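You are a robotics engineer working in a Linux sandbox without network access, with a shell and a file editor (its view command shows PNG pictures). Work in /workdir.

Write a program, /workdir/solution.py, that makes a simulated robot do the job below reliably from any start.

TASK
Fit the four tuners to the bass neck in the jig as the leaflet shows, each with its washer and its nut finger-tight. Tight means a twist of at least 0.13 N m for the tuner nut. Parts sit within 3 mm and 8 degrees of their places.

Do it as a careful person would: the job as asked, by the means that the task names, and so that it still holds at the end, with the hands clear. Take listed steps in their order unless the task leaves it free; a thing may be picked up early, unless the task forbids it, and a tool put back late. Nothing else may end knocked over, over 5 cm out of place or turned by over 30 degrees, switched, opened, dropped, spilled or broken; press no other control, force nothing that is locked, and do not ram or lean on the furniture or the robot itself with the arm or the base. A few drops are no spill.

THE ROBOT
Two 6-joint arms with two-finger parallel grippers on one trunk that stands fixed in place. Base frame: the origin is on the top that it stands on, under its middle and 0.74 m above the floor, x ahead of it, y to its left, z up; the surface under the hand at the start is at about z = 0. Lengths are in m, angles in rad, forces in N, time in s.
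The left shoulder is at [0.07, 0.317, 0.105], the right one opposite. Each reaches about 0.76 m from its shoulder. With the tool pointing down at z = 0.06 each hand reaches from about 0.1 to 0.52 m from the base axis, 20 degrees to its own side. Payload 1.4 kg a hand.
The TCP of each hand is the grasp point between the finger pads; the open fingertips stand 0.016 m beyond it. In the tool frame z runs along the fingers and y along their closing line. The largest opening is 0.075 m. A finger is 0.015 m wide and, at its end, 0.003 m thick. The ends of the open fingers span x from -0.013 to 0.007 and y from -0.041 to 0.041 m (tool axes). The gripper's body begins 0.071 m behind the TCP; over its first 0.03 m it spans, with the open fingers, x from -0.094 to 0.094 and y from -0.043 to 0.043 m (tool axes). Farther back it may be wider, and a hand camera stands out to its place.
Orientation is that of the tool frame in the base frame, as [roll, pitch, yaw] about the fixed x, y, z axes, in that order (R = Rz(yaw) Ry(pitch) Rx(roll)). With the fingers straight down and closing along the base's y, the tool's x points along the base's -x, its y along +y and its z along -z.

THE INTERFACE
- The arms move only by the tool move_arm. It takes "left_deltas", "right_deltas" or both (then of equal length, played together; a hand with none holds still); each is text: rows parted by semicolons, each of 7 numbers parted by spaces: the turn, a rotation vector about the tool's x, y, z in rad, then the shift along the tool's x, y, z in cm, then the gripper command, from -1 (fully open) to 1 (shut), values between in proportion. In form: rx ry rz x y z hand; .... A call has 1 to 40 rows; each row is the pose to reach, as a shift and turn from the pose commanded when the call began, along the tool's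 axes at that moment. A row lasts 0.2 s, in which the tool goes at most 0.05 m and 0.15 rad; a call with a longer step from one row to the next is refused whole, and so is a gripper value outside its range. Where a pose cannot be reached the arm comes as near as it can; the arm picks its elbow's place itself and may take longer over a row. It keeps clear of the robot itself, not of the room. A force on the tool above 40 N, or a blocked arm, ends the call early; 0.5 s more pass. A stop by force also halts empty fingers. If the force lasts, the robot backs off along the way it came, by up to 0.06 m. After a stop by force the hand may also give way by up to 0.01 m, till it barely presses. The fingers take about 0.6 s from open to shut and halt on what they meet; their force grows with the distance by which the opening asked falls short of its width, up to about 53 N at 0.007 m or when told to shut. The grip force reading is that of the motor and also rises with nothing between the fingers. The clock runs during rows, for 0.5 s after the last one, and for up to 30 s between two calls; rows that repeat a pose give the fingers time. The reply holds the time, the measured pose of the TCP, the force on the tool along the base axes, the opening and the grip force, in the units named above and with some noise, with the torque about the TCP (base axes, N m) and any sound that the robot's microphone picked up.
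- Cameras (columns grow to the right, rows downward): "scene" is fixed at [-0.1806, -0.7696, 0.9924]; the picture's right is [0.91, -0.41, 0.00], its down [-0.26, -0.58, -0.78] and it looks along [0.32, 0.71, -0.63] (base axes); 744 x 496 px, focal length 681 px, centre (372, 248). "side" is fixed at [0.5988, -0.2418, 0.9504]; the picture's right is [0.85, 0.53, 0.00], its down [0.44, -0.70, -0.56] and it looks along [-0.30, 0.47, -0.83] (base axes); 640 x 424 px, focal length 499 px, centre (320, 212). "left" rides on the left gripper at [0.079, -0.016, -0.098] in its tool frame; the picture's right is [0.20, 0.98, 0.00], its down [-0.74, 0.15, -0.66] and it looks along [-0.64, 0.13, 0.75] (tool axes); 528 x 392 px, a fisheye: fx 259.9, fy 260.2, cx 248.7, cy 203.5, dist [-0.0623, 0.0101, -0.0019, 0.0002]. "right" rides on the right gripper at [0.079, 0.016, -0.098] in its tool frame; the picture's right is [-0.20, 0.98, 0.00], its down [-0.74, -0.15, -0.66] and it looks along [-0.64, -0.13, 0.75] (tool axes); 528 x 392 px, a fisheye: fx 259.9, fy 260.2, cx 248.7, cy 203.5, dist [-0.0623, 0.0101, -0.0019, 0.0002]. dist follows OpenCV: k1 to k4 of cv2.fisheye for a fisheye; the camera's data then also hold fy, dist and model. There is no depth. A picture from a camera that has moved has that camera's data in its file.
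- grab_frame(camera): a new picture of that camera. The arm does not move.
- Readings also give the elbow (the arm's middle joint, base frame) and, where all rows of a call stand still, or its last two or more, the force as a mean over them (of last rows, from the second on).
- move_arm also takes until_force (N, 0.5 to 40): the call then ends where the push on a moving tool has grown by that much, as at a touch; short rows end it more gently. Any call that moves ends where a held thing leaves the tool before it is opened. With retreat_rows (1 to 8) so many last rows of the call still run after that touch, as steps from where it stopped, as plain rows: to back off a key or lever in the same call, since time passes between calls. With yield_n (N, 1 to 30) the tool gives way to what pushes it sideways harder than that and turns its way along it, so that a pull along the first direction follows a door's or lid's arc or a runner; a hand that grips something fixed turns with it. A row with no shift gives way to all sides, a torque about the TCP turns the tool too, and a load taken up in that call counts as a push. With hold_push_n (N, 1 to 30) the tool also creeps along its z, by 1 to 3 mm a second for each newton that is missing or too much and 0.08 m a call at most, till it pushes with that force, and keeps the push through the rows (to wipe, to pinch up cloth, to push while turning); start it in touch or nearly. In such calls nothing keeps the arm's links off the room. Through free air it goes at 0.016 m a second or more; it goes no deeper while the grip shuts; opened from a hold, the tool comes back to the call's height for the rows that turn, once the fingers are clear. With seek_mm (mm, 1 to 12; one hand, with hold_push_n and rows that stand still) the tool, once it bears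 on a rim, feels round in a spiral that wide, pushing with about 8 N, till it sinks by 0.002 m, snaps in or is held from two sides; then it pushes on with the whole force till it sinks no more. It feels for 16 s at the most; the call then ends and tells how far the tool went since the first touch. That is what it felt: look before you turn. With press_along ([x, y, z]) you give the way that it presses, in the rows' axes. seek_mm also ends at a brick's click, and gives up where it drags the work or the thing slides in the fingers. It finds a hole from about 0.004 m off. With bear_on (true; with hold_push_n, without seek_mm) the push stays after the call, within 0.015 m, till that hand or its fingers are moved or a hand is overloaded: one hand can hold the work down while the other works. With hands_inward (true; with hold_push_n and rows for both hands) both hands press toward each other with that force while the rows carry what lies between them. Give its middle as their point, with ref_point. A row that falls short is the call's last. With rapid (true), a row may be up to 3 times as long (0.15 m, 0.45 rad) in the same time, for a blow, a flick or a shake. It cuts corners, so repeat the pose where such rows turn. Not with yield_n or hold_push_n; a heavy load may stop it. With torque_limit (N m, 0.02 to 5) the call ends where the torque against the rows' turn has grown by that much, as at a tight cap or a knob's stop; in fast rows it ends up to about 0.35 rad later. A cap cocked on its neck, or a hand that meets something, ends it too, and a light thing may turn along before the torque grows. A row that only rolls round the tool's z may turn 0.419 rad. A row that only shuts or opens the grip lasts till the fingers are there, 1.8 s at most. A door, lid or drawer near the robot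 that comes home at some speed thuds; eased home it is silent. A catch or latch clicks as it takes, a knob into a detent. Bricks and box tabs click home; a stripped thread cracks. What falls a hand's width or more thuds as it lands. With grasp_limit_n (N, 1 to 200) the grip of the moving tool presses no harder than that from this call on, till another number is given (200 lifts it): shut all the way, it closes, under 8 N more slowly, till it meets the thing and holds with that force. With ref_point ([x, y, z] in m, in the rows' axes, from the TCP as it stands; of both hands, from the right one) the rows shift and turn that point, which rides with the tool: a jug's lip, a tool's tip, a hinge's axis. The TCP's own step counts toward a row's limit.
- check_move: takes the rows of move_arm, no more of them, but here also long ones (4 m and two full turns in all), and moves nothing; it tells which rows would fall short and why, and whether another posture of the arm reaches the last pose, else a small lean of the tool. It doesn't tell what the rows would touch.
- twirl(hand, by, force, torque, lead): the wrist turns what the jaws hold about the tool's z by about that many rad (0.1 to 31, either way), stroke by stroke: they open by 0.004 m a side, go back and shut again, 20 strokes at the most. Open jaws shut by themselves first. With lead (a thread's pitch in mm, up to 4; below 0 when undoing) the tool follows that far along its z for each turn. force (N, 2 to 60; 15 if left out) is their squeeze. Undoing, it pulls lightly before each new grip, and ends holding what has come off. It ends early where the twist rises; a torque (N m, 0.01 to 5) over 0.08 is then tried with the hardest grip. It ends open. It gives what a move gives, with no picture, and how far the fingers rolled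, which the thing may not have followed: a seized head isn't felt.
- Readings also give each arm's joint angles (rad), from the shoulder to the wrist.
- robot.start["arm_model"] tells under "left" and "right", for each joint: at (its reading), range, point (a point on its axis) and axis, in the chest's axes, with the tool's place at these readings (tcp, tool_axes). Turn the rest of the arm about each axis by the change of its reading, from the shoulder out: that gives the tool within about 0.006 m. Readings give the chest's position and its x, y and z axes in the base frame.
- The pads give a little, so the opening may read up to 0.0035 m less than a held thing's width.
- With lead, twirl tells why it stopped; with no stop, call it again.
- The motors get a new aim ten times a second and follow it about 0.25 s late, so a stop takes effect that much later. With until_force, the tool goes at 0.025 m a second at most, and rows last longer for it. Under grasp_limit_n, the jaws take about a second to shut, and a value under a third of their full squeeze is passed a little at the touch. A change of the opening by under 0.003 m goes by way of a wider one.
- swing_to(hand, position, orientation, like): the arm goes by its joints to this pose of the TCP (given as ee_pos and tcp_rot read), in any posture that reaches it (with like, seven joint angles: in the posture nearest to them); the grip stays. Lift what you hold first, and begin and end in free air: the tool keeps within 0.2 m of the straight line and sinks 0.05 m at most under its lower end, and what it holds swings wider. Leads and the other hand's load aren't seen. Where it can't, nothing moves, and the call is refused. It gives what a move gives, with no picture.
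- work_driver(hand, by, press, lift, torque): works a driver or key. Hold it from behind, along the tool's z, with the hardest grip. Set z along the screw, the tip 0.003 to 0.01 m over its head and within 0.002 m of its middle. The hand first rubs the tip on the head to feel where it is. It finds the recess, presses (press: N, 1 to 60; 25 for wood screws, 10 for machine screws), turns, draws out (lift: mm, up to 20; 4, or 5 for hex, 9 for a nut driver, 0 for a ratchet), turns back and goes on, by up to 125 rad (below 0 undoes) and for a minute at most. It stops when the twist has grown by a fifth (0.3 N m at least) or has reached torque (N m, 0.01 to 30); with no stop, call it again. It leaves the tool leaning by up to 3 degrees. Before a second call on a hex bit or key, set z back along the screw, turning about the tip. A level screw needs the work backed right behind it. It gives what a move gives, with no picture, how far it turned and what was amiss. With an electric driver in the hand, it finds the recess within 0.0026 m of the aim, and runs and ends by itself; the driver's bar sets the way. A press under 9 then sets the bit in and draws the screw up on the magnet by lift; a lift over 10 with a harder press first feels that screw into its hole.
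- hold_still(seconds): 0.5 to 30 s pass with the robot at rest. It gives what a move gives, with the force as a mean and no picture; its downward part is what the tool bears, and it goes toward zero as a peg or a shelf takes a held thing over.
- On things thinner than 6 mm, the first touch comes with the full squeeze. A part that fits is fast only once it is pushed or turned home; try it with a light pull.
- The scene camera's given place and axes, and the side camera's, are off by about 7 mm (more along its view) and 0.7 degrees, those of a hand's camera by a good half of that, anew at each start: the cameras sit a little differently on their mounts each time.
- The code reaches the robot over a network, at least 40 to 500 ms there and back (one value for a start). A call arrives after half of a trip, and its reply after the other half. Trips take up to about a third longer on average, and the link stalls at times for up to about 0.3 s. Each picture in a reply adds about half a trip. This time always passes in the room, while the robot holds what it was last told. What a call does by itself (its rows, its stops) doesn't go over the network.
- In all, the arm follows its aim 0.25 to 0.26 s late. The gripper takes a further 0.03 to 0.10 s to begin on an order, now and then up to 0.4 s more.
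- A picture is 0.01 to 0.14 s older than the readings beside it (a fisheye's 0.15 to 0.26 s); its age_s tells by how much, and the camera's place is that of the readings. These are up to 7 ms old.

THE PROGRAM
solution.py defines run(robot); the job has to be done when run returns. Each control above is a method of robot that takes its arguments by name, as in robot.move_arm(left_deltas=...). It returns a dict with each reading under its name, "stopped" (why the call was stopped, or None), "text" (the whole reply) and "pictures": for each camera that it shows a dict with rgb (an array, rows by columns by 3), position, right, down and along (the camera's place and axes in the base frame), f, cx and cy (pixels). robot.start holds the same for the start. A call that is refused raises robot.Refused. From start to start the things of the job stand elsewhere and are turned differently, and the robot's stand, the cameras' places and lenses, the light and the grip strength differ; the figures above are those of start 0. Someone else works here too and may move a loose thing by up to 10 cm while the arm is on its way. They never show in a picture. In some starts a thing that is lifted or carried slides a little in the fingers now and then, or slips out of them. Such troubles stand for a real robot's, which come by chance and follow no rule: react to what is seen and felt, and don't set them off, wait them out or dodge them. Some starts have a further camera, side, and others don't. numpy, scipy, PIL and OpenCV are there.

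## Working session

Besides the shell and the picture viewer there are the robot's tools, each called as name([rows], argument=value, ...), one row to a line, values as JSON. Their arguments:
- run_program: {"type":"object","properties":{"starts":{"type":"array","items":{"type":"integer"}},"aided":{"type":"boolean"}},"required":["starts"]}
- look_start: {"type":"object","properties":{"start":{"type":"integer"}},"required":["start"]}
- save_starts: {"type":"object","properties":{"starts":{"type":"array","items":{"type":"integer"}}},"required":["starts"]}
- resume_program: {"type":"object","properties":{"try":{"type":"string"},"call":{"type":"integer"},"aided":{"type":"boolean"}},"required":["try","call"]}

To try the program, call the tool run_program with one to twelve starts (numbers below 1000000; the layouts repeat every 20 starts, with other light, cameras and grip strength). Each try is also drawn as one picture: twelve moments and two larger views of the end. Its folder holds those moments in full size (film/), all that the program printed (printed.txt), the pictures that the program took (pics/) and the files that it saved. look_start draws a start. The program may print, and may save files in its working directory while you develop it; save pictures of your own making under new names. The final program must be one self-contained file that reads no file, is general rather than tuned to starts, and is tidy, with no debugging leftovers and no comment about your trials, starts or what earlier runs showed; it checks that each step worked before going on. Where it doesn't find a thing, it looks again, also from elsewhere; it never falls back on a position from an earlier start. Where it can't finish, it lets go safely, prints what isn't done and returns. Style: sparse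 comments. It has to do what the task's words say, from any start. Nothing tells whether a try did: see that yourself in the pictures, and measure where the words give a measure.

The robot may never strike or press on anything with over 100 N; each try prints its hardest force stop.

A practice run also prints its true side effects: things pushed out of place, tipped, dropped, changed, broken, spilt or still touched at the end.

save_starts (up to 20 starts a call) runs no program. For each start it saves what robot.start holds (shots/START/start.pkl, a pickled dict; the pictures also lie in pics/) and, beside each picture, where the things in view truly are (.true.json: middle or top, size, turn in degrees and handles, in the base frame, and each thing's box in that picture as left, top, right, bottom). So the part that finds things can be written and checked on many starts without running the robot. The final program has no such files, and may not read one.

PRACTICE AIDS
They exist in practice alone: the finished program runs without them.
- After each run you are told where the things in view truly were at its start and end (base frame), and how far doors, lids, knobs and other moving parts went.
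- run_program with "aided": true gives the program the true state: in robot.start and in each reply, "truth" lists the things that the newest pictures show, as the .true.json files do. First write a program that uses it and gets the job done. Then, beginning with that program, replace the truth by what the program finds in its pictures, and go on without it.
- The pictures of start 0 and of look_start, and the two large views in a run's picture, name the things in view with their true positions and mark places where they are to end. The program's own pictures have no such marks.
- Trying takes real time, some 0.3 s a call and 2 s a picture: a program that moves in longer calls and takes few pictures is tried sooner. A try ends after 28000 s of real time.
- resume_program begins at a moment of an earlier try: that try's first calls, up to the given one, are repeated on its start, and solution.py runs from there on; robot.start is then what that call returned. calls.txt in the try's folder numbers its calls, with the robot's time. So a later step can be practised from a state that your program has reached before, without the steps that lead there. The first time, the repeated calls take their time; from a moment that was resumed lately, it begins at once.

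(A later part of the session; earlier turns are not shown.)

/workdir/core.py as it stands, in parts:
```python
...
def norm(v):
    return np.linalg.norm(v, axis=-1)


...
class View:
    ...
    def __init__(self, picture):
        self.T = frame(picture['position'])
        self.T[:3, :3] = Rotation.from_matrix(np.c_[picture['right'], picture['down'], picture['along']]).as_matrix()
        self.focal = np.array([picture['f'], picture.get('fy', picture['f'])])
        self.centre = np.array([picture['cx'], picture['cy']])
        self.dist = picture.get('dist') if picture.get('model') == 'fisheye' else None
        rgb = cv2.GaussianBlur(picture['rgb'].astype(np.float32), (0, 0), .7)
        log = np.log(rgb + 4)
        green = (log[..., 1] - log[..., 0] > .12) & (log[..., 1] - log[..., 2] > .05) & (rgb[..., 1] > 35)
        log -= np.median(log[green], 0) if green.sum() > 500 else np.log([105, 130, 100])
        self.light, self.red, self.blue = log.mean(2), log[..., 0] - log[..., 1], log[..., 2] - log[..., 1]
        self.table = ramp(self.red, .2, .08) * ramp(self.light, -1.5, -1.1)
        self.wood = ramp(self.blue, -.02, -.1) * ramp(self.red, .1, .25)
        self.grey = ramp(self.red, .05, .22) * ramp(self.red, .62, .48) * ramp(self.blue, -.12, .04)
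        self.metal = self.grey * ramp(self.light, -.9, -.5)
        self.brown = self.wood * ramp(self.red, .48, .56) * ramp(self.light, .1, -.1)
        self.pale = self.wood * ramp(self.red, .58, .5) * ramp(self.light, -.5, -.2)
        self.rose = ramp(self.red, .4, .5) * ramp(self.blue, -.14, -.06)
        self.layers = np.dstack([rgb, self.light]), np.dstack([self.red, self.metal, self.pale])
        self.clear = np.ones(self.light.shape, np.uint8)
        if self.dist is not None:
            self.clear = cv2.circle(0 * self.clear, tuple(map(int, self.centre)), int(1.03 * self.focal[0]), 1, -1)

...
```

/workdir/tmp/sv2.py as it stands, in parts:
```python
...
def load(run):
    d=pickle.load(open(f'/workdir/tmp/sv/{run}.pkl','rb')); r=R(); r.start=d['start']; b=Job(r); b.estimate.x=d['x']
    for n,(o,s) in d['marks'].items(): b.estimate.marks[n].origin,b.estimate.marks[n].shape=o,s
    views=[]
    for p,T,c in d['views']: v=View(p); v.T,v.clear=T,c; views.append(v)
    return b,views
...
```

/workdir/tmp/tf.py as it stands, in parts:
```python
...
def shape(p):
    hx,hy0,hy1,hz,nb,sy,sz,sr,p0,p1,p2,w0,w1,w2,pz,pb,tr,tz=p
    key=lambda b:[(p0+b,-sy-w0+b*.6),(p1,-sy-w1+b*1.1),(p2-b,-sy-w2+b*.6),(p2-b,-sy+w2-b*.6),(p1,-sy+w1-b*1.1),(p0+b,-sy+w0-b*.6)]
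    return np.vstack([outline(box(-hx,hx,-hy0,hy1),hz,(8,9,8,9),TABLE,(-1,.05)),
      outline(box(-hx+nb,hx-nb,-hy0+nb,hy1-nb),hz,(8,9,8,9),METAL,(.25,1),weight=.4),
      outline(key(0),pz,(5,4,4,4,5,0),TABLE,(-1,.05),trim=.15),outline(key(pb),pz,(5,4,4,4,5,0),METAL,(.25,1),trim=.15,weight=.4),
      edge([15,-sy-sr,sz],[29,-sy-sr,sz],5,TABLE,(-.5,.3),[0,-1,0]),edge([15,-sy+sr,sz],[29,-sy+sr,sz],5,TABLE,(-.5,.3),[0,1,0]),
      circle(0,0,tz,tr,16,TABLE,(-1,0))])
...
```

```bash
cd /workdir; cat src/e_bench.py
```

```text
# ---------------------------------------------------------------- the bench

SOLIDS = {'jig': [prism(JIG_HEAD, 0, 16), prism(JIG_BAR, 0, 10), prism(CRADLE, 0, 42)],
          'board': [prism(BOARD, 0, 8)] + [prism(polygon(6.5, 8) + (s * u, v), 8, 20 if s > 0 else 16)
                                             for u, v in PEGS for s in (1, -1)],
          'neck': [prism(HEAD, 0, 14), prism([(-21, 80), (21, 80), (28, 454), (-28, 454)], 0, 31)]}


CELL = .004


def footprint(solid):
    return cv2.convexHull(solid[:, :2].astype(np.float32))


def inside(solid, p, margin=0.):
    return cv2.pointPolygonTest(footprint(solid), (float(p[0]), float(p[1])), True) > -margin


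def cells(points):
    return (np.asarray(points)[..., 1::-1] - (AREA[2], AREA[0])) / CELL


class Bench:
    """The robot's two arms and what they have seen."""

    def __init__(self, robot):
        self.robot, self.estimate = robot, Estimate()
        self.arms = self.right, self.left = Arm(self, 'right'), Arm(self, 'left')
        self.parts, self.ground, self.neck_on = [], False, False
        self.hints, self.glints, self.surveys, self.searched, self.fickle = [], [], 0, None, 0

    def call(self, name, **arguments):
        try:
            reply = getattr(self.robot, name)(**arguments)
        except self.robot.Refused as refusal:
            raise Trouble(f'a move was refused: {refusal}') from None
        for arm in self.arms:
            arm.note(reply)
            if arm.part:
                arm.part.T = arm.tool @ arm.hold
        return reply

    def whim(self):
        """A little chance in each choice, so that what went wrong is not tried the same way again."""
        return self.fickle * self.estimate.random.random()

    def picture(self, arm):
        return arm.take(self.robot.grab_frame(camera=arm.name)['pictures'][arm.name])

    def look(self, arm, view=None, seed=None):
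        view = (view or self.picture(arm)).without(arm.solids())
        masked = view.without(self.solids())
        before = arm.tool  # log
        view.agreed = self.estimate.update(arm, masked, seed=seed)
        if not view.agreed and 'jig' in masked.missed and seed is None:
            seed, score = search([view], 'jig', .012)
            if score > .35:
                view.agreed = self.estimate.update(arm, masked, seed=seed)
        view.T, view.missed = masked.T, masked.missed
        log('look', arm.name, view.agreed, view.missed or '', mm(gap(arm.tool, before)))
        return view

    def fixtures(self, names=tuple(SOLIDS)):
        return [at(self.estimate.pose(name), solid * MM) for name in names for solid in SOLIDS[name]
                if self.estimate.marks[name].origin is not None]

    def feet(self):
        return [arm.foot * [1, 1, 0] + prism(box(-40, 36, -102, 102), 0, 8) * MM for arm in self.arms]

    def floors(self, p, kind):
        """The heights at which a part of this kind may lie near p."""
        jig, board = self.fixtures(['jig']), self.fixtures(['board'])
        if kind is Washer and any(inside(peg, p, .004) for peg in board[1::2]):
            return [WASHER_SEAT]
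        if issubclass(kind, Tuner):
            return [0] + [solid[:, 2].max() for solid in jig[:2] if inside(solid, p, .015)]
        grounds = jig[:2] + board[:1] + self.fixtures(['neck'])[:self.neck_on]
        if kind.stuck:
            return [0] * any(inside(solid, p, .025) or kind is UprightNut for solid in self.fixtures())
        under = max((solid[:, 2].max() for solid in grounds if inside(solid, p, -.005)), default=0)
        return {max(solid[:, 2].max(), under) for solid in grounds if inside(solid, p, .008)} | {under}

    def chart(self, views):
        """Maps how far each place lies inside ground that is neither table nor a known thing."""
        for view in views:
            table, known = view.plan(view.table, AREA, 0, CELL)
            self.ground = self.ground | ((table > .5) & known)
        ground = self.ground.astype(np.uint8)
        for solid in self.fixtures() + self.feet():
            cv2.fillConvexPoly(ground, cv2.convexHull(cells(solid).round().astype(np.int32)), 1)
        ground = cv2.morphologyEx(ground, cv2.MORPH_CLOSE, cv2.getStructuringElement(cv2.MORPH_ELLIPSE, (11, 11)))
        ground[[0, -1]] = ground[:, [0, -1]] = 0
        self.strange = CELL * (cv2.distanceTransform(1 - ground, cv2.DIST_L2, 5)
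                               - cv2.distanceTransform(ground, cv2.DIST_L2, 5))

    def strangeness(self, points):
        return sample(self.strange, np.clip(cells(points), 0, np.array(self.strange.shape[::-1]) - 1)).ravel()

    def solids(self, skip=None):
        return [solid for part in self.parts if part is not skip for solid in part.solids()]

    def possible(self, part):
        """Whether a part can lie so: on the table or borne by the jig, and not inside anything."""
        solids, kind = part.solids(), part.kind
        taken = self.solids() + self.fixtures(['neck', 'board'] if kind is Tuner else ['neck'])[self.neck_on:]
        if issubclass(kind, Tuner):
            points = np.vstack(solids)
            borne = points[:, 2].min() < .006 or any(inside(solid, solids[0].mean(0)) for solid in self.fixtures())
            if not borne or self.strangeness(points).max() > .012:
                return False
        elif any(inside(solid, part.middle, -.003) and part.middle[2] < solid[:, 2].max()
                 for solid in self.fixtures(['jig'])):
            return False
        return not any(inside(a, b.mean(0)) for a in taken for b in solids)

    def admit(self, views, spot, kinds, least=0):
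        """Adds the part that lies at a spot, if there is one."""
        solids = self.solids()
        if any(inside(solid, spot, .004) for solid in solids):
            return None
        views = [view.without(solids) for view in nearest(views, spot, 3)]
        found = [recognise(views, spot, kind, z) for kind in kinds for z in self.floors(spot, kind) if views]
        for part in sorted(filter(None, found), key=lambda part: -part.merit):
            if part.merit > least and self.possible(part):
                self.parts.append(part)
                return part

    def discover(self, views):
        """Brings the list of parts up to date, and notes the glints that stay unexplained."""
        self.chart(views)
        views = [view.without(self.fixtures(['neck'])[1:]) for view in views]
        self.parts = [part for part in self.parts if part.post is not None or not vanished(views, part)]
        spots = [p for p in glints(views) if self.strangeness(p[None]) < -.008
                 and not any(inside(foot, p, .012) for foot in self.feet())]
        for u, v in PEGS:
            self.admit(views, at(self.estimate.pose('board'), np.array([u, v, 15]) * MM), [Washer])
        for spot in spots:
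            self.admit(views, spot, [Tuner], 17)
        for spot in spots:
            lacking = sum(issubclass(part.kind, Tuner) for part in self.parts) < 4
            self.admit(views, spot, [Tuner] + [LeaningTuner, FallenTuner] * lacking)
        for spot in spots:
            self.admit(views, spot, [Washer, Nut, LeaningNut])
        known = self.solids() + self.fixtures(['neck']) + self.fixtures(['jig'])[:1]
        self.glints = sorted((p for p in spots if not any(inside(solid, p, .008) for solid in known)),
                             key=lambda p: not any(inside(solid, p, .02) for solid in self.fixtures()))

    def lose(self, part):
        self.parts.remove(part)
        self.hints.append(part.middle)
        self.searched = None

    def other(self, arm):
        return self.left if arm is self.right else self.right

    def rise(self, arm, p, heading, level=.2):
        """Moves a hand to a place high over everything."""
        arm.anchor()
        start = arm.tool
        arm.follow([arm.leaned(raised(start, max(0, min(level, p[2]) - start[2, 3])))], [arm.leaned(down(p, heading))])

    def park(self, arm):
        p = np.r_[arm.foot[:2] + np.minimum(arm.home[:2], (.27, 1)), .2]
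        if norm(arm.tool[:3, 3] - p) > .03:
            self.rise(arm, p, 0)

    def find_jig(self, arm, places):
        """Looks from one place after another until the arm's camera is fitted to the jig."""
        for x, y in places:
            p = np.array([x, y, .17])
            self.rise(arm, p, arm.outward(p) / 2)
            view = self.picture(arm)
            self.estimate.update(arm, view, fingers=True)
            T, score = search([view.without(arm.solids())], 'jig', .012)
            log(arm.name, 'jig', T[:2, 3] / MM, round(score, 2))
            if score < .35:
                continue
            if self.estimate.marks['jig'].origin is None:
                self.estimate.place('jig', T, jig_shape(), [1e-5] * 6)
            view = self.look(arm, view, seed=T)
            if 'jig' in view.agreed:
                return view
        raise Trouble('the jig is not to be seen')

    def tour(self, arm, places):
        """Pictures from places over the jig; each survey takes them a little elsewhere."""
        arm.opening = .004
        aside, views = .025 * self.surveys % .07 * np.array([np.cos(2 * self.surveys), np.sin(2 * self.surveys), 0]), []
        for u, v, heading in places:
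            p = at(self.estimate.pose('jig'), (u, v, .16)) + aside
            p[0] = max(p[0], arm.foot[0] + .14)
            self.rise(arm, p, heading * DEG)
            views.append(self.look(arm))
        return views

    def locate(self, views):
        """Finds the neck and the peg board, unless their places are known."""
        for name, z, shape in (('neck', .02, neck_shape(True)), ('board', .008, board_shape())):
            if self.estimate.marks[name].shape is None:
                guess, reaches = search(views, name, z)[0], (10, 8, 6, 4, 3, 2, 2)
                T, agreement = fit(views, shape, guess, (.006, .006, 1e-5, 1e-5, 1e-5, .04), reaches)
                spread = .004, .004, 1e-5, 1e-5, 1e-5, .02
                log(name, T[:2, 3] / MM, round(agreement, 2))
                if agreement < .45 and name == 'neck':
                    T, agreement = best(fit(views, shape, raised(guess, z), (.01, .01, .01, .06, .15, .04), reaches)
                                        for z in (.01, .025, .04, .055))
                    spread = .002, .002, .002, .01, .02, .01
                    log(name, 'raised', T[:3, 3] / MM, round(agreement, 2))
                if agreement > .45:
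                    self.estimate.place(name, T, shape, spread)

    def survey(self):
        """Both hands look over the whole bench."""
        marks, first = self.estimate.marks, self.ground is False
        self.park(self.left)
        if first:
            self.find_jig(self.right, [(.26, -.1), (.26, 0), (.2, -.2), (.33, -.15)])
        marks['board'].shape = None
        if not self.neck_on:
            marks['neck'].shape = None
        self.locate(self.tour(self.right, [(0, 0, 0), (.12, .02, 0), (.06, .13, 20)]))
        views = self.tour(self.right, [(-.05, .13, 0), (.1, .11, 10), (.13, -.01, 0), (0, -.03, 0)])
        self.park(self.right)
        if first:
            places = at(self.estimate.pose('jig'), [(0, .12, 0), (.03, .07, 0), (-.04, .1, 0)])
            self.find_jig(self.left, places[:, :2])
        views += self.tour(self.left, [(.08, .22, -20), (-.06, .3, 0), (.09, .37, 0), (-.05, .47, 0), (.12, .5, 0)])
        self.locate(views)
        self.surveys += 1
        if marks['neck'].shape is None or marks['board'].origin is None:
            raise Trouble('the neck or the peg board is not to be seen')
        self.discover(views)

    def wake(self):
        for arm in self.arms:
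            self.estimate.update(arm, arm.take(self.robot.start['pictures'][arm.name]), fingers=True)
            arm.follow([arm.leaned(raised(arm.tool, .21 - arm.tool[2, 3]))])
```

```bash
cd /workdir; ls runs/033_start93 runs/033_start93/pics | head -40; head -c 2500 runs/033_start93/calls.txt; cat tmp/hook_drop.py; cat build.py
```

```text
runs/033_start93:
calls.txt
film
film.png
pics
printed.txt
solution.py

runs/033_start93/pics:
000_left.json
000_left.png
000_right.json
000_right.png
000_scene.json
000_scene.png
000_side.json
000_side.png
006_right.json
006_right.png
009_right.json
009_right.png
011_right.json
011_right.png
014_right.json
014_right.png
016_right.json
016_right.png
019_right.json
019_right.png
021_right.json
021_right.png
024_right.json
024_right.png
028_left.json
028_left.png
030_left.json
030_left.png
033_left.json
033_left.png
035_left.json
1 1.9 s move_arm
2 3.8 s move_arm
3 5.5 s move_arm
4 8.1 s move_arm
5 8.2 s grab_frame
6 11.2 s move_arm
7 11.3 s grab_frame
8 14.1 s move_arm
9 14.2 s grab_frame
10 16.9 s move_arm
11 17.1 s grab_frame
12 20.1 s move_arm
13 20.2 s grab_frame
14 23.0 s move_arm
15 23.1 s grab_frame
16 25.9 s move_arm
17 26.1 s grab_frame
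18 28.8 s move_arm
19 28.9 s grab_frame
20 31.9 s move_arm
21 35.8 s move_arm
22 35.9 s grab_frame
23 38.3 s move_arm
24 38.4 s grab_frame
25 41.2 s move_arm
26 41.3 s grab_frame
27 43.7 s move_arm
28 43.8 s grab_frame
29 46.8 s move_arm
30 46.9 s grab_frame
31 49.9 s move_arm
32 50.0 s grab_frame
33 65.2 s move_arm
34 65.3 s grab_frame
35 67.3 s move_arm
36 70.9 s move_arm
37 75.8 s move_arm
38 77.4 s move_arm
39 79.9 s move_arm
40 80.0 s grab_frame
41 83.4 s move_arm
42 83.5 s grab_frame
43 86.5 s move_arm
44 86.7 s grab_frame
45 96.8 s move_arm
46 97.0 s grab_frame
47 99.5 s move_arm
48 100.6 s move_arm
49 102.2 s move_arm
50 102.3 s grab_frame
51 105.9 s move_arm
52 106.1 s grab_frame
53 108.1 s move_arm
54 109.1 s move_arm
55 111.0 s move_arm
56 115.8 s move_arm
57 120.5 s move_arm
58 120.6 s grab_frame
59 123.2 s move_arm
60 126.8 s move_arm
61 127.9 s move_arm
62 129.5 s move_arm
63 129.7 s grab_frame
64 134.2 s move_arm
65 134.4 s grab_frame
66 138.5 s move_arm
67 140.1 s move_arm
68 142.0 s move_arm
69 144.6 s move_arm
70 147.7 s move_arm
71 149.5 s move_arm
72 151.8 s move_arm
73 151.9 s grab_frame
74 156.0 s move_arm
75 157.6 s move_arm
76 159.3 s move_arm
77 161.9 s move_arm
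78 164.8 s move_arm
79 165.8 s move_arm
80 167.7 s move_arm
81 174.3 s move_arm
82 177.3 s move_arm
83 177.5 s grab_frame
84 180.1 s move_arm
85 181.1 s move_arm
86 182.8 s move_arm
87 182.9 s grab_frame
88 186.9 s move_arm
89 187.1 s grab_frame
90 189.2 s move_arm
91 190.2 s move_arm
92 192.1 s move_arm
93 196.7 s move_arm
94 203.6 s move_arm
95 203.7 s grab_frame
96 206.3 s move_arm
97 209.9 s move_arm
98 211.0 s move_arm
99 212.6 s move_arm
100 212.8 s grab_frame
101 218.6 s move_arm
102 218.7 s grab_frame
103 222.5 s move_arm
104 224.2 s move_arm
105 226.1 s move_arm
106 228.7 s move_arm
107 231.6 s move_arm
108 232.6 s move_arm
109 234.5 s move_arm
110 241.5 s move_arm
111 244.8 s move_arm
112 244.9 s grab_frame
113 247.5 s move_arm
114 248.5 s move_arm
115 250.2 s move_arm
116 250.3 s grab_frame
117 255.6 s move_arm
118 255.7 s grab_frame
119 257.8 s move_arm
120 258.8 s move_arm
121 260.7 s move_arm
122 265.1 s move_arm
123 270.8 s move_arm
124 270.9
_work = Job.work
def work(self):
    import os
    if not hasattr(self, 'dropped'):
        self.dropped = True
        st = int(os.getcwd().split('start')[-1]); rng = np.random.default_rng(st)
        self.survey(); done = []
        for n, part in enumerate(self.loose(Tuner)[:3]):
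            try:
                opts = sorted(((e, arm, T) for arm in self.arms for e, T in self.grasps(arm, part, [0])[:1]), key=lambda o: o[0])
                if not opts: continue
                e, arm, T = opts[0]
                self.pick(arm, part, T)
                for _ in range(3000):
                    if n == 2:
                        p = at(self.jig, (rng.choice([-1, 1]) * rng.uniform(.008, .035), rng.uniform(.1, .36), .035)); tilt = 0
                    else:
                        p = np.array([rng.uniform(.13, .42), rng.uniform(-.15, .35), rng.uniform(.04, .07)]); tilt = rng.uniform(.85, 1.15)
                        if openness(p[None], self.fixtures() + self.solids(part))[0] < .045 or self.strangeness(p[None])[0] > -.06: continue
                    if any(norm((p - d)[:2]) < .12 for d in done) or arm.reach(p) > .45: continue
                    a = rng.uniform(0, TURN)
                    P = flat(*p, rng.uniform(0, TURN)) @ frame(turn=(tilt * np.cos(a), tilt * np.sin(a), 0))
                    if self.effort(arm, P @ inv(arm.hold), hand_points(.03), self.obstacles(part), .03) < 4.5: break
                log('DROP', p / MM, tilt / DEG)
                self.travel(arm, P @ inv(arm.hold))
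                self.let_go(arm); self.withdraw(arm, .12); self.parts.remove(part); done.append(p)
                self.parts.append(Part(Tuner, flat(*p[:2]))); self.parts[-1].fake = True
            except Trouble as t:
                log('hook trouble', t); self.recover()
        self.parts = [p for p in self.parts if not hasattr(p, 'fake')]
        self.hints += done
        mark(self, 'drops')
    try: _work(self)
    except KeyboardInterrupt: log('STOPPED EARLY')
Job.work = work
def fit_neck(self): raise KeyboardInterrupt
Job.fit_neck = fit_neck
import glob,sys
def source(): return '\n\n'.join(open(f).read().rstrip('\n')+'\n' for f in sorted(glob.glob('/workdir/src/*.py')))
DEV='''

import sys, traceback
sys.path.insert(0, '/workdir')
import tap
_run, _log, _say = run, None, print
np.set_printoptions(precision=1, suppress=True, linewidth=170, legacy='1.25')
def log(*a, **k):
    _say(f'[{_tap.n} {_tap.t:.0f}]', *a, file=_log, flush=True)
print = log
def mark(job, what):
    job.call('hold_still', seconds=.5)
    tap.dump(job, globals(), f'ck_{_tap.t:.1f}.pkl')
    log('MARK', what)
def run(robot):
    global _tap, _log
    import os
    _tap, _log = tap.Tap(robot), open('log.txt', 'w')
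    try:
        if _tap.t > 1:
            name = tap.checkpoint_for(_tap.t, os.getcwd().split('start')[-1])
            open('from.txt', 'w').write(name)
            tap.undump(name, globals(), _tap).work()
        else:
            _run(_tap)
        log('END')
    except Exception:
        log(traceback.format_exc())
'''
def final():
    import ast,re
    text=source(); lines=text.split('\n'); drop=set()
    for node in ast.walk(ast.parse(text)):
        if isinstance(node,ast.Expr) and isinstance(node.value,ast.Call) and getattr(node.value.func,'id','') in ('log','mark'):
            drop|=set(range(node.lineno-1,node.end_lineno))
    text='\n'.join(l for i,l in enumerate(lines) if i not in drop and not l.endswith('# log'))
    text=re.sub(r'\n{4,}','\n\n\n',text); ast.parse(text)
    assert not re.search(r'(?<![\w.])(log|mark|mm)\(',text)
    return text
if __name__=='__main__':
    open('/workdir/core.py','w').write(source())
    if 'dev' in sys.argv: open('/workdir/solution.py','w').write(source()+DEV)
    if 'final' in sys.argv: open('/workdir/solution.py','w').write(final())
```

```bash
cd /workdir; export OMP_NUM_THREADS=1 OPENBLAS_NUM_THREADS=1; cat tmp/crop.py; ls runs/033_start93/pics/*.png | xargs -n1 basename | tr '\n' ' ' | head -c 1500; python tmp/crop.py 033_start93 1,46 0.239 0.111 0.014
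```

```text
"""crop.py run n,n,.. x y z : crops round a point"""
import sys; sys.path.insert(0,'/workdir')
from rp import *
run=sys.argv[1]; ns=[int(n) for n in sys.argv[2].split(',')]; p=np.array(sys.argv[3:6],float)*MM; own(run); b=upto(run,ns[0]-1,ns[-1]); ims=[]
for v in b.looks:
    if v.n>=ns[0] and (len(ns)==2 or v.n in ns) and v.sees(p[None])[0] and norm(v.eye-p)<.33:
        im=crop(cv2.resize(v.rgb[...,::-1],None,fx=5,fy=5,interpolation=cv2.INTER_CUBIC),v,p,5,36).copy(); cv2.putText(im,f'{v.n}',(4,24),0,.8,(0,255,255),2); ims.append(im)
sheet(ims,5,'v/a.png')
000_left.png 000_right.png 000_scene.png 000_side.png 006_right.png 009_right.png 011_right.png 014_right.png 016_right.png 019_right.png 021_right.png 024_right.png 028_left.png 030_left.png 033_left.png 035_left.png 038_left.png 040_left.png 043_left.png 051_left.png 054_left.png 056_left.png 059_left.png 064_left.png 066_left.png 074_right.png 080_right.png 083_right.png 093_right.png 1000_left.png 1002_left.png 1004_left.png 1006_left.png 1009_right.png 1011_right.png 1013_right.png 1015_right.png 1017_right.png 1019_right.png 1021_right.png 1024_left.png 1026_left.png 1028_left.png 1030_left.png 1032_left.png 1034_left.png 1036_left.png 1038_left.png 1041_right.png 1043_right.png 1046_right.png 1049_left.png 1051_left.png 1053_left.png 1057_right.png 1059_right.png 1061_right.png 1064_left.png 1066_left.png 1068_left.png 106_left.png 1071_right.png 1073_right.png 1075_right.png 1078_left.png 1080_left.png 1082_left.png 1085_right.png 1087_right.png 1089_right.png 1091_right.png 1093_right.png 1095_right.png 1097_right.png 1100_left.png 1102_left.png 1104_left.png 1106_left.png 1109_left.png 110_left.png 1112_right.png 1114_right.png 1116_right.png 1118_right.png 1120_right.png 1122_right.png 1124_right.png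 1126_right.png 1128_right.png 1130_right.png 1133_left.png 1135_left.png 1137_left.png 1139_left.png 113_left.png 1141_left.png 1143_left.png 1145_left.png 1147_left.png 1150_right.png 1152_right.png 1154_right.png 1156_right.png 1158_right.png 1160_right.png 1163_leftTraceback (most recent call last):
  File "/workdir/tmp/crop.py", line 4, in <module>
    run=sys.argv[1]; ns=[int(n) for n in sys.argv[2].split(',')]; p=np.array(sys.argv[3:6],float)*MM; own(run); b=upto(run,ns[0]-1,ns[-1]); ims=[]
                                                                                                                  ~~~~^^^^^^^^^^^^^^^^^^^^
  File "/workdir/rp.py", line 29, in upto
    try: b=at_mark(run,a); fn=b.work
           ~~~~~~~^^^^^^^
  File "/workdir/rp.py", line 21, in at_mark
    marks=[(int(a),int(t)) for a,t in re.findall(r'^\[(\d+) (\d+)\] MARK',open(f'/workdir/runs/{run}/log.txt').read(),re.M) if int(a)<=n]
                                                                          ~~~~^^^^^^^^^^^^^^^^^^^^^^^^^^^^^^^^
FileNotFoundError: [Errno 2] No such file or directory: '/workdir/runs/033_start93/log.txt'
```

```bash
cd /workdir; cat src/b_wparts.py
```

```text
# ---------------------------------------------------------------- the small parts (mm)
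# A part's origin is the middle of its underside; a tuner's is under its post, with x along the key.

def upward(corners, z, hole=0., cell=3.5):
    """Points spread over a level face: place, normal, area."""
    corners = np.array(corners, np.float32)
    grid = np.mgrid[-60:60:cell, -60:60:cell].reshape(2, -1).T
    return np.array([(x * MM, y * MM, z * MM, 0, 0, 1, cell ** 2) for x, y in grid
                     if cv2.pointPolygonTest(corners, (x, y), True) > .8 and np.hypot(x, y) > hole])


def sides(corners, z0, z1, cell=4.5):
    """The same for the sides of a prism."""
    levels = np.linspace(z0, z1, 2 * int((z1 - z0) / cell) + 3)[1::2]
    rows = []
    for a, b in zip(corners, np.roll(corners, -1, 0)):
        n = int(norm(b - a) / cell) + 1
        points = np.vstack([edge([*a, z], [*b, z], n, METAL, trim=0) for z in levels])
        rows.append(np.c_[points[:, :3], points[:, 6:9], np.full(len(points), norm(b - a) * (z1 - z0) / len(points))])
    return np.vstack(rows)


def band(r, n, z, normal, area, phase=0.):
    return np.c_[ring(r, n, z, phase) * MM, np.broadcast_to(normal, (n, 3)), np.full(n, area / n)]


def polygon(r, n):
    return ring(r, n)[:, :2]


class Loose:
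    spread, insets, pitches, stuck = (.003, .003, 1e-5, 1e-5, 1e-5, .1), (0,), (-10, 0, 10), False
    rakes, rake_height = np.vstack([ring(r, 24) for r in (.008, .014, .02, .026)]), .001


class Tuner(Loose):
    name, width, height, grip, leeway, weight = 'tuner', .0135, .054, .021, .003, .9
    turns, slides, insets = np.arange(0, 360, 10) * DEG, np.arange(0, .031, .005), (0, .0007, .0014)
    held = 0, 0, grip
    housing = box(-12.2, 12.2, -16.8, 12.5)
    paddle = np.array([(32, -17.1), (44.3, -25), (53.1, -19), (53.1, -3), (44.3, 3), (32, -4.9)])
    solids = [prism(housing, 0, 11), prism(np.r_[paddle[1:5], [(12, -8.4), (12, -13.6)]], 2, 9.5),
              np.r_[ring(7.3, 8, 11), ring(7.3, 8, 34), ring(5, 8, 54)]]
    shape = np.r_[outline(housing, 10.5, 9, METAL, (-1, .05)),
                  outline(box(-11.8, 11.8, -16.4, 12.1), 10.5, 9, METAL, (.25, 1), weight=.4),
                  outline(paddle, 9.3, (5, 4, 5, 4, 5, 0), METAL, (-1, .05), trim=.15),
                  outline(paddle, 9.3, (5, 4, 5, 4, 5, 0), METAL, (.25, 1), trim=.15, weight=.4),
                  circle(0, 0, 53.4, 4.7, 12, METAL, (-1, 0))]
    faces = np.r_[upward(housing, 10.5, 8), upward(paddle, 9.3), upward(box(13, 32, -13.6, -8.4), 8)]
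    gleam, guesses = 200, [[flat(0, 0, 0, yaw) @ flat(*end) for yaw in np.arange(0, 360, 7.5) * DEG]
                           for end in ((-.0425, .011), (0, .002))]


def resting(turn):
    """The pose of a tuner that is turned so and touches the table, with its housing over the origin."""
    T = frame(turn=turn) @ flat(0, 0, -.008)
    return raised(T, -at(T, np.vstack(Tuner.solids) * MM)[:, 2].min())


class LeaningTuner(Tuner):
    spread, stuck, held, slides, insets = (.003, .003, .003, .12, .12, .1), True, (0, 0, .026), (0,), (.0007,)
    guesses = [[flat(0, 0, 0, yaw * DEG) @ resting(turn) for yaw in range(0, 360, 10) for turn in turns]
               for turns in (ring(.22, 6), ring(.45, 8))]


class FallenTuner(LeaningTuner):
    """It lies on one side of its housing and on the tip of its post."""
    faces = np.r_[Tuner.faces, sides(Tuner.housing, 0, 11), sides(Tuner.paddle, 2, 9.5), sides(polygon(6.8, 8), 11, 34),
                  sides(polygon(4.8, 8), 34, 54), sides(box(12, 32, -13.6, -8.4), 3, 8)]
    gleam, guesses = 280, [[flat(0, 0, 0, yaw) @ resting(turn) for yaw in np.arange(0, 360, 7.5) * DEG]
                           for turn in ((-1.74, 0, 0), (1.85, -.25, 0), (0, -1.74, 0))]


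class TunerByKey(FallenTuner):
    width, held = .0055, (.043, -.011, .0055)


class Washer(Loose):
    name, width, height, grip, leeway, weight = 'washer', .025, .002, -.003, .0016, 0
    turns, slides, held = np.arange(0, 360, 10) * DEG, (0, .002), (0, 0, height / 2)
    solids = [prism(polygon(12.8, 12), 0, 2)]
    shape = np.r_[circle(0, 0, 2, 12.5, 28, METAL), circle(0, 0, 2, 7.7, 16, METAL, NEAR, .5, True)]
    faces = np.r_[band(9, 12, 2, (0, 0, 1), 135), band(11.3, 12, 2, (0, 0, 1), 165, .26)]
    gleam, guesses = 90, [[np.eye(4)]]


class Nut(Loose):
    name, width, height, grip, leeway, weight = 'nut', .019, .007, .0012, .0016, .1
    turns, pitches, slides, rake_height = np.arange(0, 360, 60) * DEG, (0,), (0, .003), .0025
    solids, held = [prism(polygon(11, 6), 0, 7)], (0, 0, height / 2)
    shape = np.r_[outline(polygon(10.9, 6), 7, 5, METAL, trim=.12), circle(0, 0, 7, 7.1, 18, METAL, inward=True)]
    faces = np.vstack([band(r, 6, z, (0, 0, z / 3.5 - 1), 40, phase * DEG)
                       for z in (0, 7) for r, phase in ((9.3, 0), (8.3, 15), (8.3, 30), (8.3, 45))]
                      + [band(9.9, 6, z, ring(1, 6, 0, 30 * DEG), 115, phase * DEG)
                         for z in (2, 5) for phase in (15, 45)])
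    gleam, guesses = 40, [[flat(0, 0, 0, yaw) for yaw in np.arange(0, 60, 10) * DEG]]


class LeaningNut(Nut):
    spread, stuck, rake_height = (.002, .002, .001, .15, .15, .15), True, .003
    gleam, guesses = 15, [[flat(0, 0, .0085, way * DEG) @ frame(turn=(0, tilt * DEG, 0)) @ flat(0, 0, -.0035, spin * DEG)
                           for way in range(0, 360, 20) for spin in (0, 30)] for tilt in (30, 45, 60)]


class UprightNut(Nut):
    """It stands on one flat, with x through its hole, and shows the opposite one."""
    height, stuck, rake_height, rakes = .019, True, .012, ring(.018, 2)
    solids = [prism(box(-3.5, 3.5, -11, 11), 0, 19)]
    shape = outline(box(-3.5, 3.5, -5.4, 5.4), 19, (5, 7, 5, 7), METAL, trim=.15)
    faces = upward(box(-4, 4, -6, 6), 19, cell=1.5)
    spread = (.002, .002, .001, .1, .1, .15)
    gleam, guesses = 30, [[flat(0, 0, 0, yaw * DEG) @ frame(turn=(0, tilt * DEG, 0)) for yaw in range(0, 360, 15)]
                          for tilt in (0, 18)]


class Part:
    def __init__(self, kind, T):
        self.kind, self.T, self.source, self.stuck = kind, T, T, kind.stuck
        self.post, self.doubts, self.tries, self.moves = None, 0, 0, 0

    def solids(self):
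        return [at(self.T, solid * MM) for solid in self.kind.solids]

    @property
    def middle(self):
        return at(self.T, (0, 0, self.kind.height / 2))


def shine(views, kind, poses):
    """For each pose, the bright metal (mm2) that it explains less what it wrongly expects, and all it expects."""
    X = kind.faces[:, :3] @ poses[:, :3, :3].transpose(0, 2, 1) + poses[:, None, :3, 3]
    normal = kind.faces[:, 3:6] @ poses[:, :3, :3].transpose(0, 2, 1)
    gain = total = 0
    for view in views:
        ray = view.eye - poses[0, :3, 3]
        facing = normal @ ray / norm(ray)
        mirrors_sky = 2 * facing * normal[..., 2] - ray[2] / norm(ray) > 0
        uv = view.project(X)
        area = kind.faces[:, 6] * np.maximum(facing, 0) * mirrors_sky * sample(view.clear, uv)
        gain, total = gain + (area * (2 * sample(view.metal, uv) - 1)).sum(1), total + area.sum(1)
    return gain / len(views), total / len(views)


def nearest(views, p, count):
    views = [view for view in views if norm(view.eye - p) < .4 and view.eye[2] - p[2] > .55 * norm(view.eye - p)
             and view.sees(p + ring(.012, 8)).mean() > .8]
    return sorted(views, key=lambda view: norm(view.eye - p) ** 2 / (view.eye[2] - p[2]))[:count]


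def glints(views, cell=.002):
    """Places where a patch of bright metal stands alone, the clearest first."""
    total = count = 0
    for view in views:
        metal, known = (layer.astype(np.float32) for layer in view.plan(view.metal, AREA, .011, cell))
        inner, outer = (cv2.GaussianBlur(metal * known, (0, 0), r / cell) for r in (.007, .016))
        total, count = total + (inner - outer) * known, count + known
    mean = (total / np.maximum(count, 1)).astype(np.float32)
    i, j = np.nonzero((mean > .07) & (mean == cv2.dilate(mean, np.ones((9, 9)))))
    return np.c_[AREA[0] + i * cell, AREA[2] + j * cell, 0 * i + .011][np.argsort(-mean[i, j])]


def vanished(views, part):
    points = at(part.T, part.kind.faces[:, :3])
    return any(sample(view.table, view.project(points)).mean() > .85 for view in nearest(views, part.middle, 1))


def shrunk(shape, inset):
    """Rounded edges make an outline look smaller in some lights."""
    shape, low = shape.copy(), shape[:, 2] < .02
    shape[low, :3] += inset * (.3 * UP - shape[low, 6:9])
    return shape


def gleaming(views, part):
    """Slides a part onto the bright metal. Returns the pose and how well that bears it out."""
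    T = part.T
    for step in (.002, .001, .0005):
        poses = np.array([nudged(T, step * np.r_[x, y, 0, 0, 0, 25 * a]) for x, y, a in product(range(-2, 3), repeat=3)])
        gain, total = shine(views, part.kind, poses)
        T = poses[gain.argmax()]
    return T, gain.max() / max(total[gain.argmax()], part.kind.gleam)


def agrees(views, part, spread, reaches=(4, 3, 2, 2), lit=True):
    """Moves a part onto its edges. Returns the pose and how well edges and bright faces bear it out."""
    if issubclass(part.kind, FallenTuner):
        return gleaming(views, part)
    if issubclass(part.kind, Tuner):
        views = [view.without([at(part.T, prism(polygon(6, 8), 11, 46) * MM)]) for view in views]
    T, agreement = best(fit(views, shrunk(part.kind.shape, inset), part.T, spread, reaches)
                        for inset in part.kind.insets)
    gain, total = shine(views, part.kind, T[None])
    return T, agreement * (not lit or gain[0] > .3 * total[0] > 0)


def recognise(views, spot, kind, z):
    """The part of this kind that best explains a glint, lying on the level z; None if none does."""
    merit, found = 0, None
    for guesses in kind.guesses:
        poses = flat(*spot[:2], z) @ np.array(guesses)
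        for step, reach in ((.003, .009), (.001, .002)):
            shifts = np.mgrid[-reach:reach + 1e-6:step, -reach:reach + 1e-6:step].reshape(2, -1).T
            poses = np.repeat(poses, len(shifts), 0)
            poses[:, :2, 3] += np.tile(shifts, (len(poses) // len(shifts), 1))
            gain = shine(views, kind, poses)[0]
            poses = poses[np.argsort(-gain)[:12]]
        if gain.max() > kind.gleam:
            part = Part(kind, poses[0])
            part.T, agreement = agrees(views, part, kind.spread)
            part.source, part.merit = part.T, np.sqrt(gain.max()) * agreement * (.85 if kind is LeaningTuner else 1)
            if tilt_of(part.T) < {LeaningNut: .25, LeaningTuner: .1}.get(kind, 0):
                continue
            if agreement > .5 and part.merit > merit and not vanished(views, part):
                merit, found = part.merit, part
    return found
```

```bash
cd /workdir; export OMP_NUM_THREADS=1 OPENBLAS_NUM_THREADS=1; cat runs/033_start93/pics/016_right.json | head -c 800; cat > tmp/crop2.py <<'E'
"""crop2.py run a,b x y z : crops round a point, from the saved pictures alone"""
import sys,glob,json,numpy as np,cv2,os
run=sys.argv[1]; a,b=[int(n) for n in sys.argv[2].split(',')]; p=np.array(sys.argv[3:6],float)/1000; ims=[]
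for f in sorted(glob.glob(f'/workdir/runs/{run}/pics/*_[lr]*.json'),key=lambda f:int(os.path.basename(f).split('_')[0])):
    n=int(os.path.basename(f).split('_')[0])
    if not a<=n<=b or 'true' in f: continue
    c=json.load(open(f)); d=p-np.array(c['position']); x,y,z=[d@np.array(c[k]) for k in('right','down','along')]
    if z<=0 or np.linalg.norm(d)>.36: continue
    r=np.hypot(x,y); th=np.arctan2(r,z); k=c['dist']; td=th*(1+k[0]*th**2+k[1]*th**4+k[2]*th**6+k[3]*th**8)
    u,v=c['cx']+c['f']*td*x/r,c['cy']+c['f']*td*y/r
    im=cv2.imread(f[:-5]+'.png')
    if not(10<u<im.shape[1]-10 and 10<v<im.shape[0]-10): continue
    im=cv2.resize(cv2.getRectSubPix(im,(100,100),(u,v)),None,fx=3.6,fy=3.6,interpolation=cv2.INTER_CUBIC); cv2.putText(im,str(n),(4,24),0,.8,(0,255,255),2); ims.append(im)
ims=ims[:20]
while len(ims)%5: ims.append(ims[0]*0)
cv2.imwrite('/workdir/v/a.png',np.vstack([np.hstack(ims[i:i+5]) for i in range(0,len(ims),5)]))
E
python tmp/crop2.py 033_start93 1,70 239 111 14
```

```text
{"position": [0.1241, -0.0215, 0.2582], "right": [0.2042, 0.9785, 0.03], "down": [0.7057, -0.1684, 0.6882], "along": [0.6784, -0.1194, -0.7249], "f": 259.9, "cx": 248.7, "cy": 203.5, "fy": 260.2, "dist": [-0.0623, 0.0101, -0.0019, 0.0002], "model": "fisheye", "age_s": 0.238}
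```

View /workdir/v/a.png

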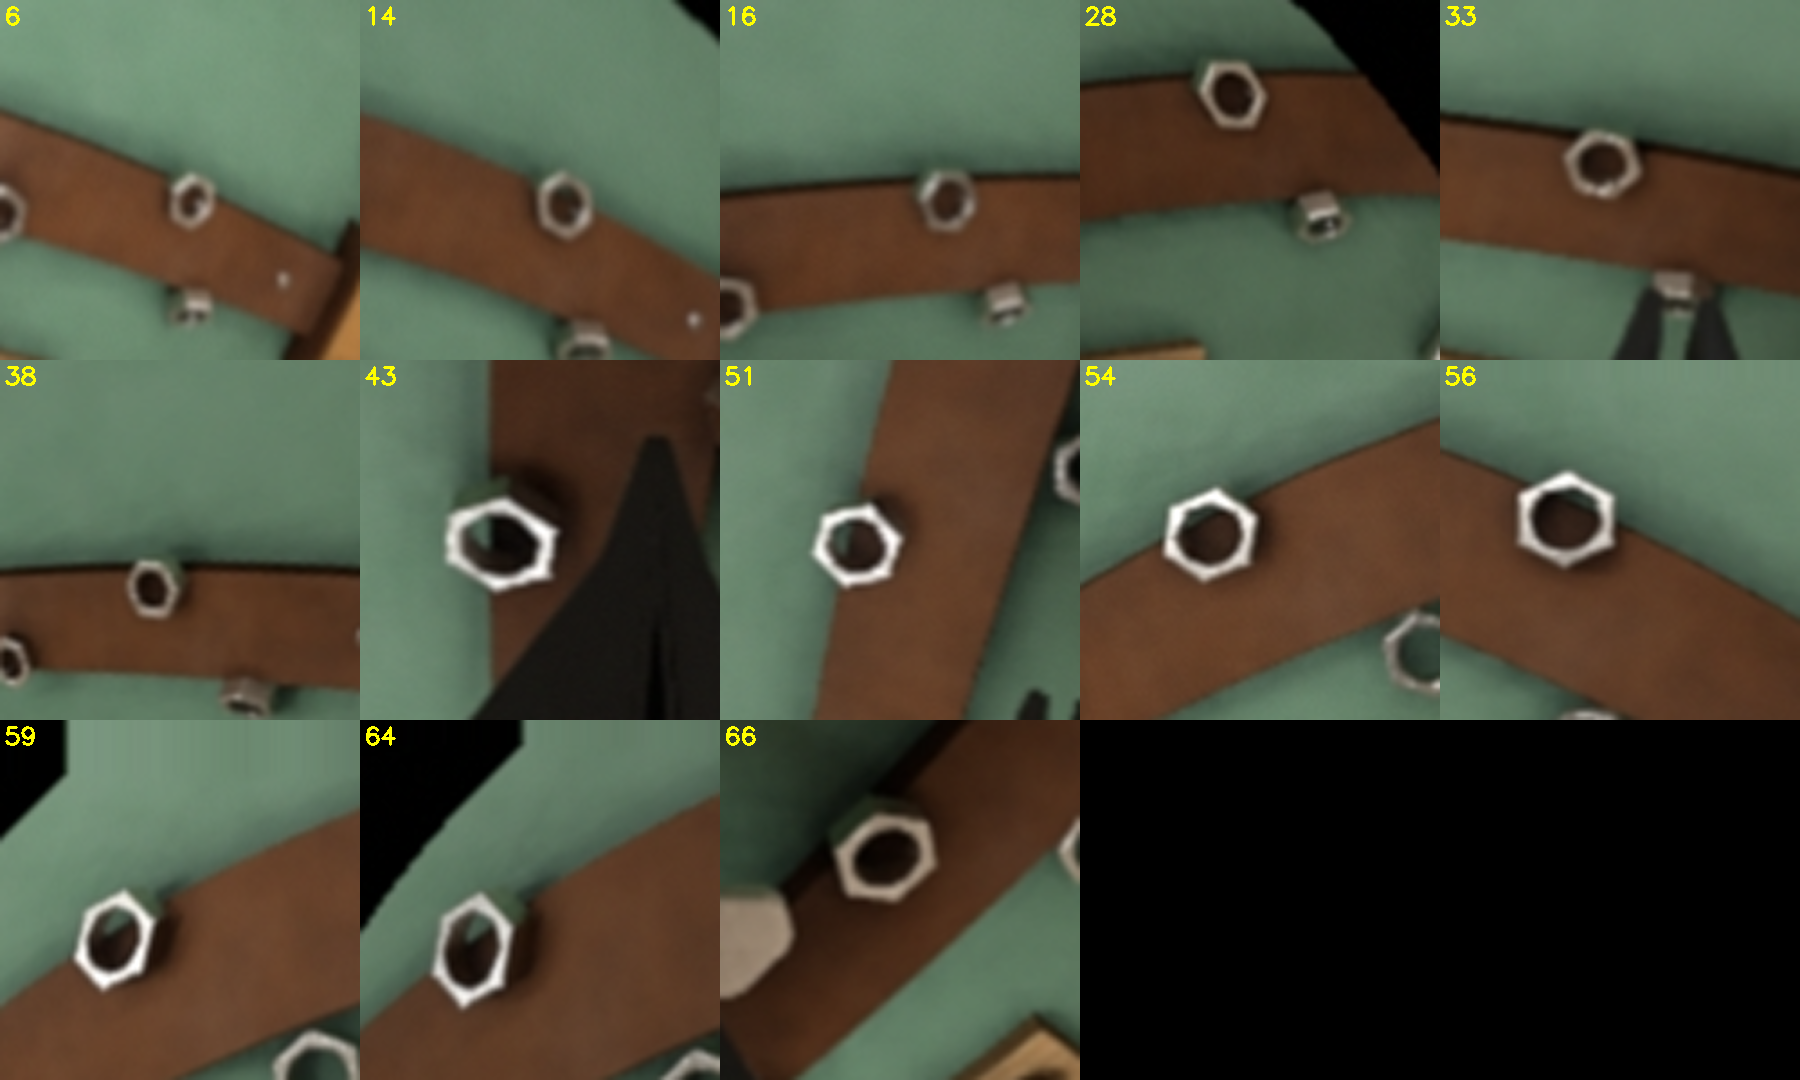

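```bash
cd /workdir; export OMP_NUM_THREADS=1 OPENBLAS_NUM_THREADS=1; python tmp/crop2.py 033_start93 66,420 239 111 14; python - <<'E'
import cv2
im=cv2.imread('/workdir/v/a.png'); cv2.imwrite('/workdir/v/a.png',cv2.resize(im,None,fx=.7,fy=.7))
E
python build.py dev; sed "s/if not hasattr(self, 'dropped')/if False/" tmp/hook_drop.py >> solution.py; tail -5 solution.py
```

```text
    try: _work(self)
    except KeyboardInterrupt: log('STOPPED EARLY')
Job.work = work
def fit_neck(self): raise KeyboardInterrupt
Job.fit_neck = fit_neck
```

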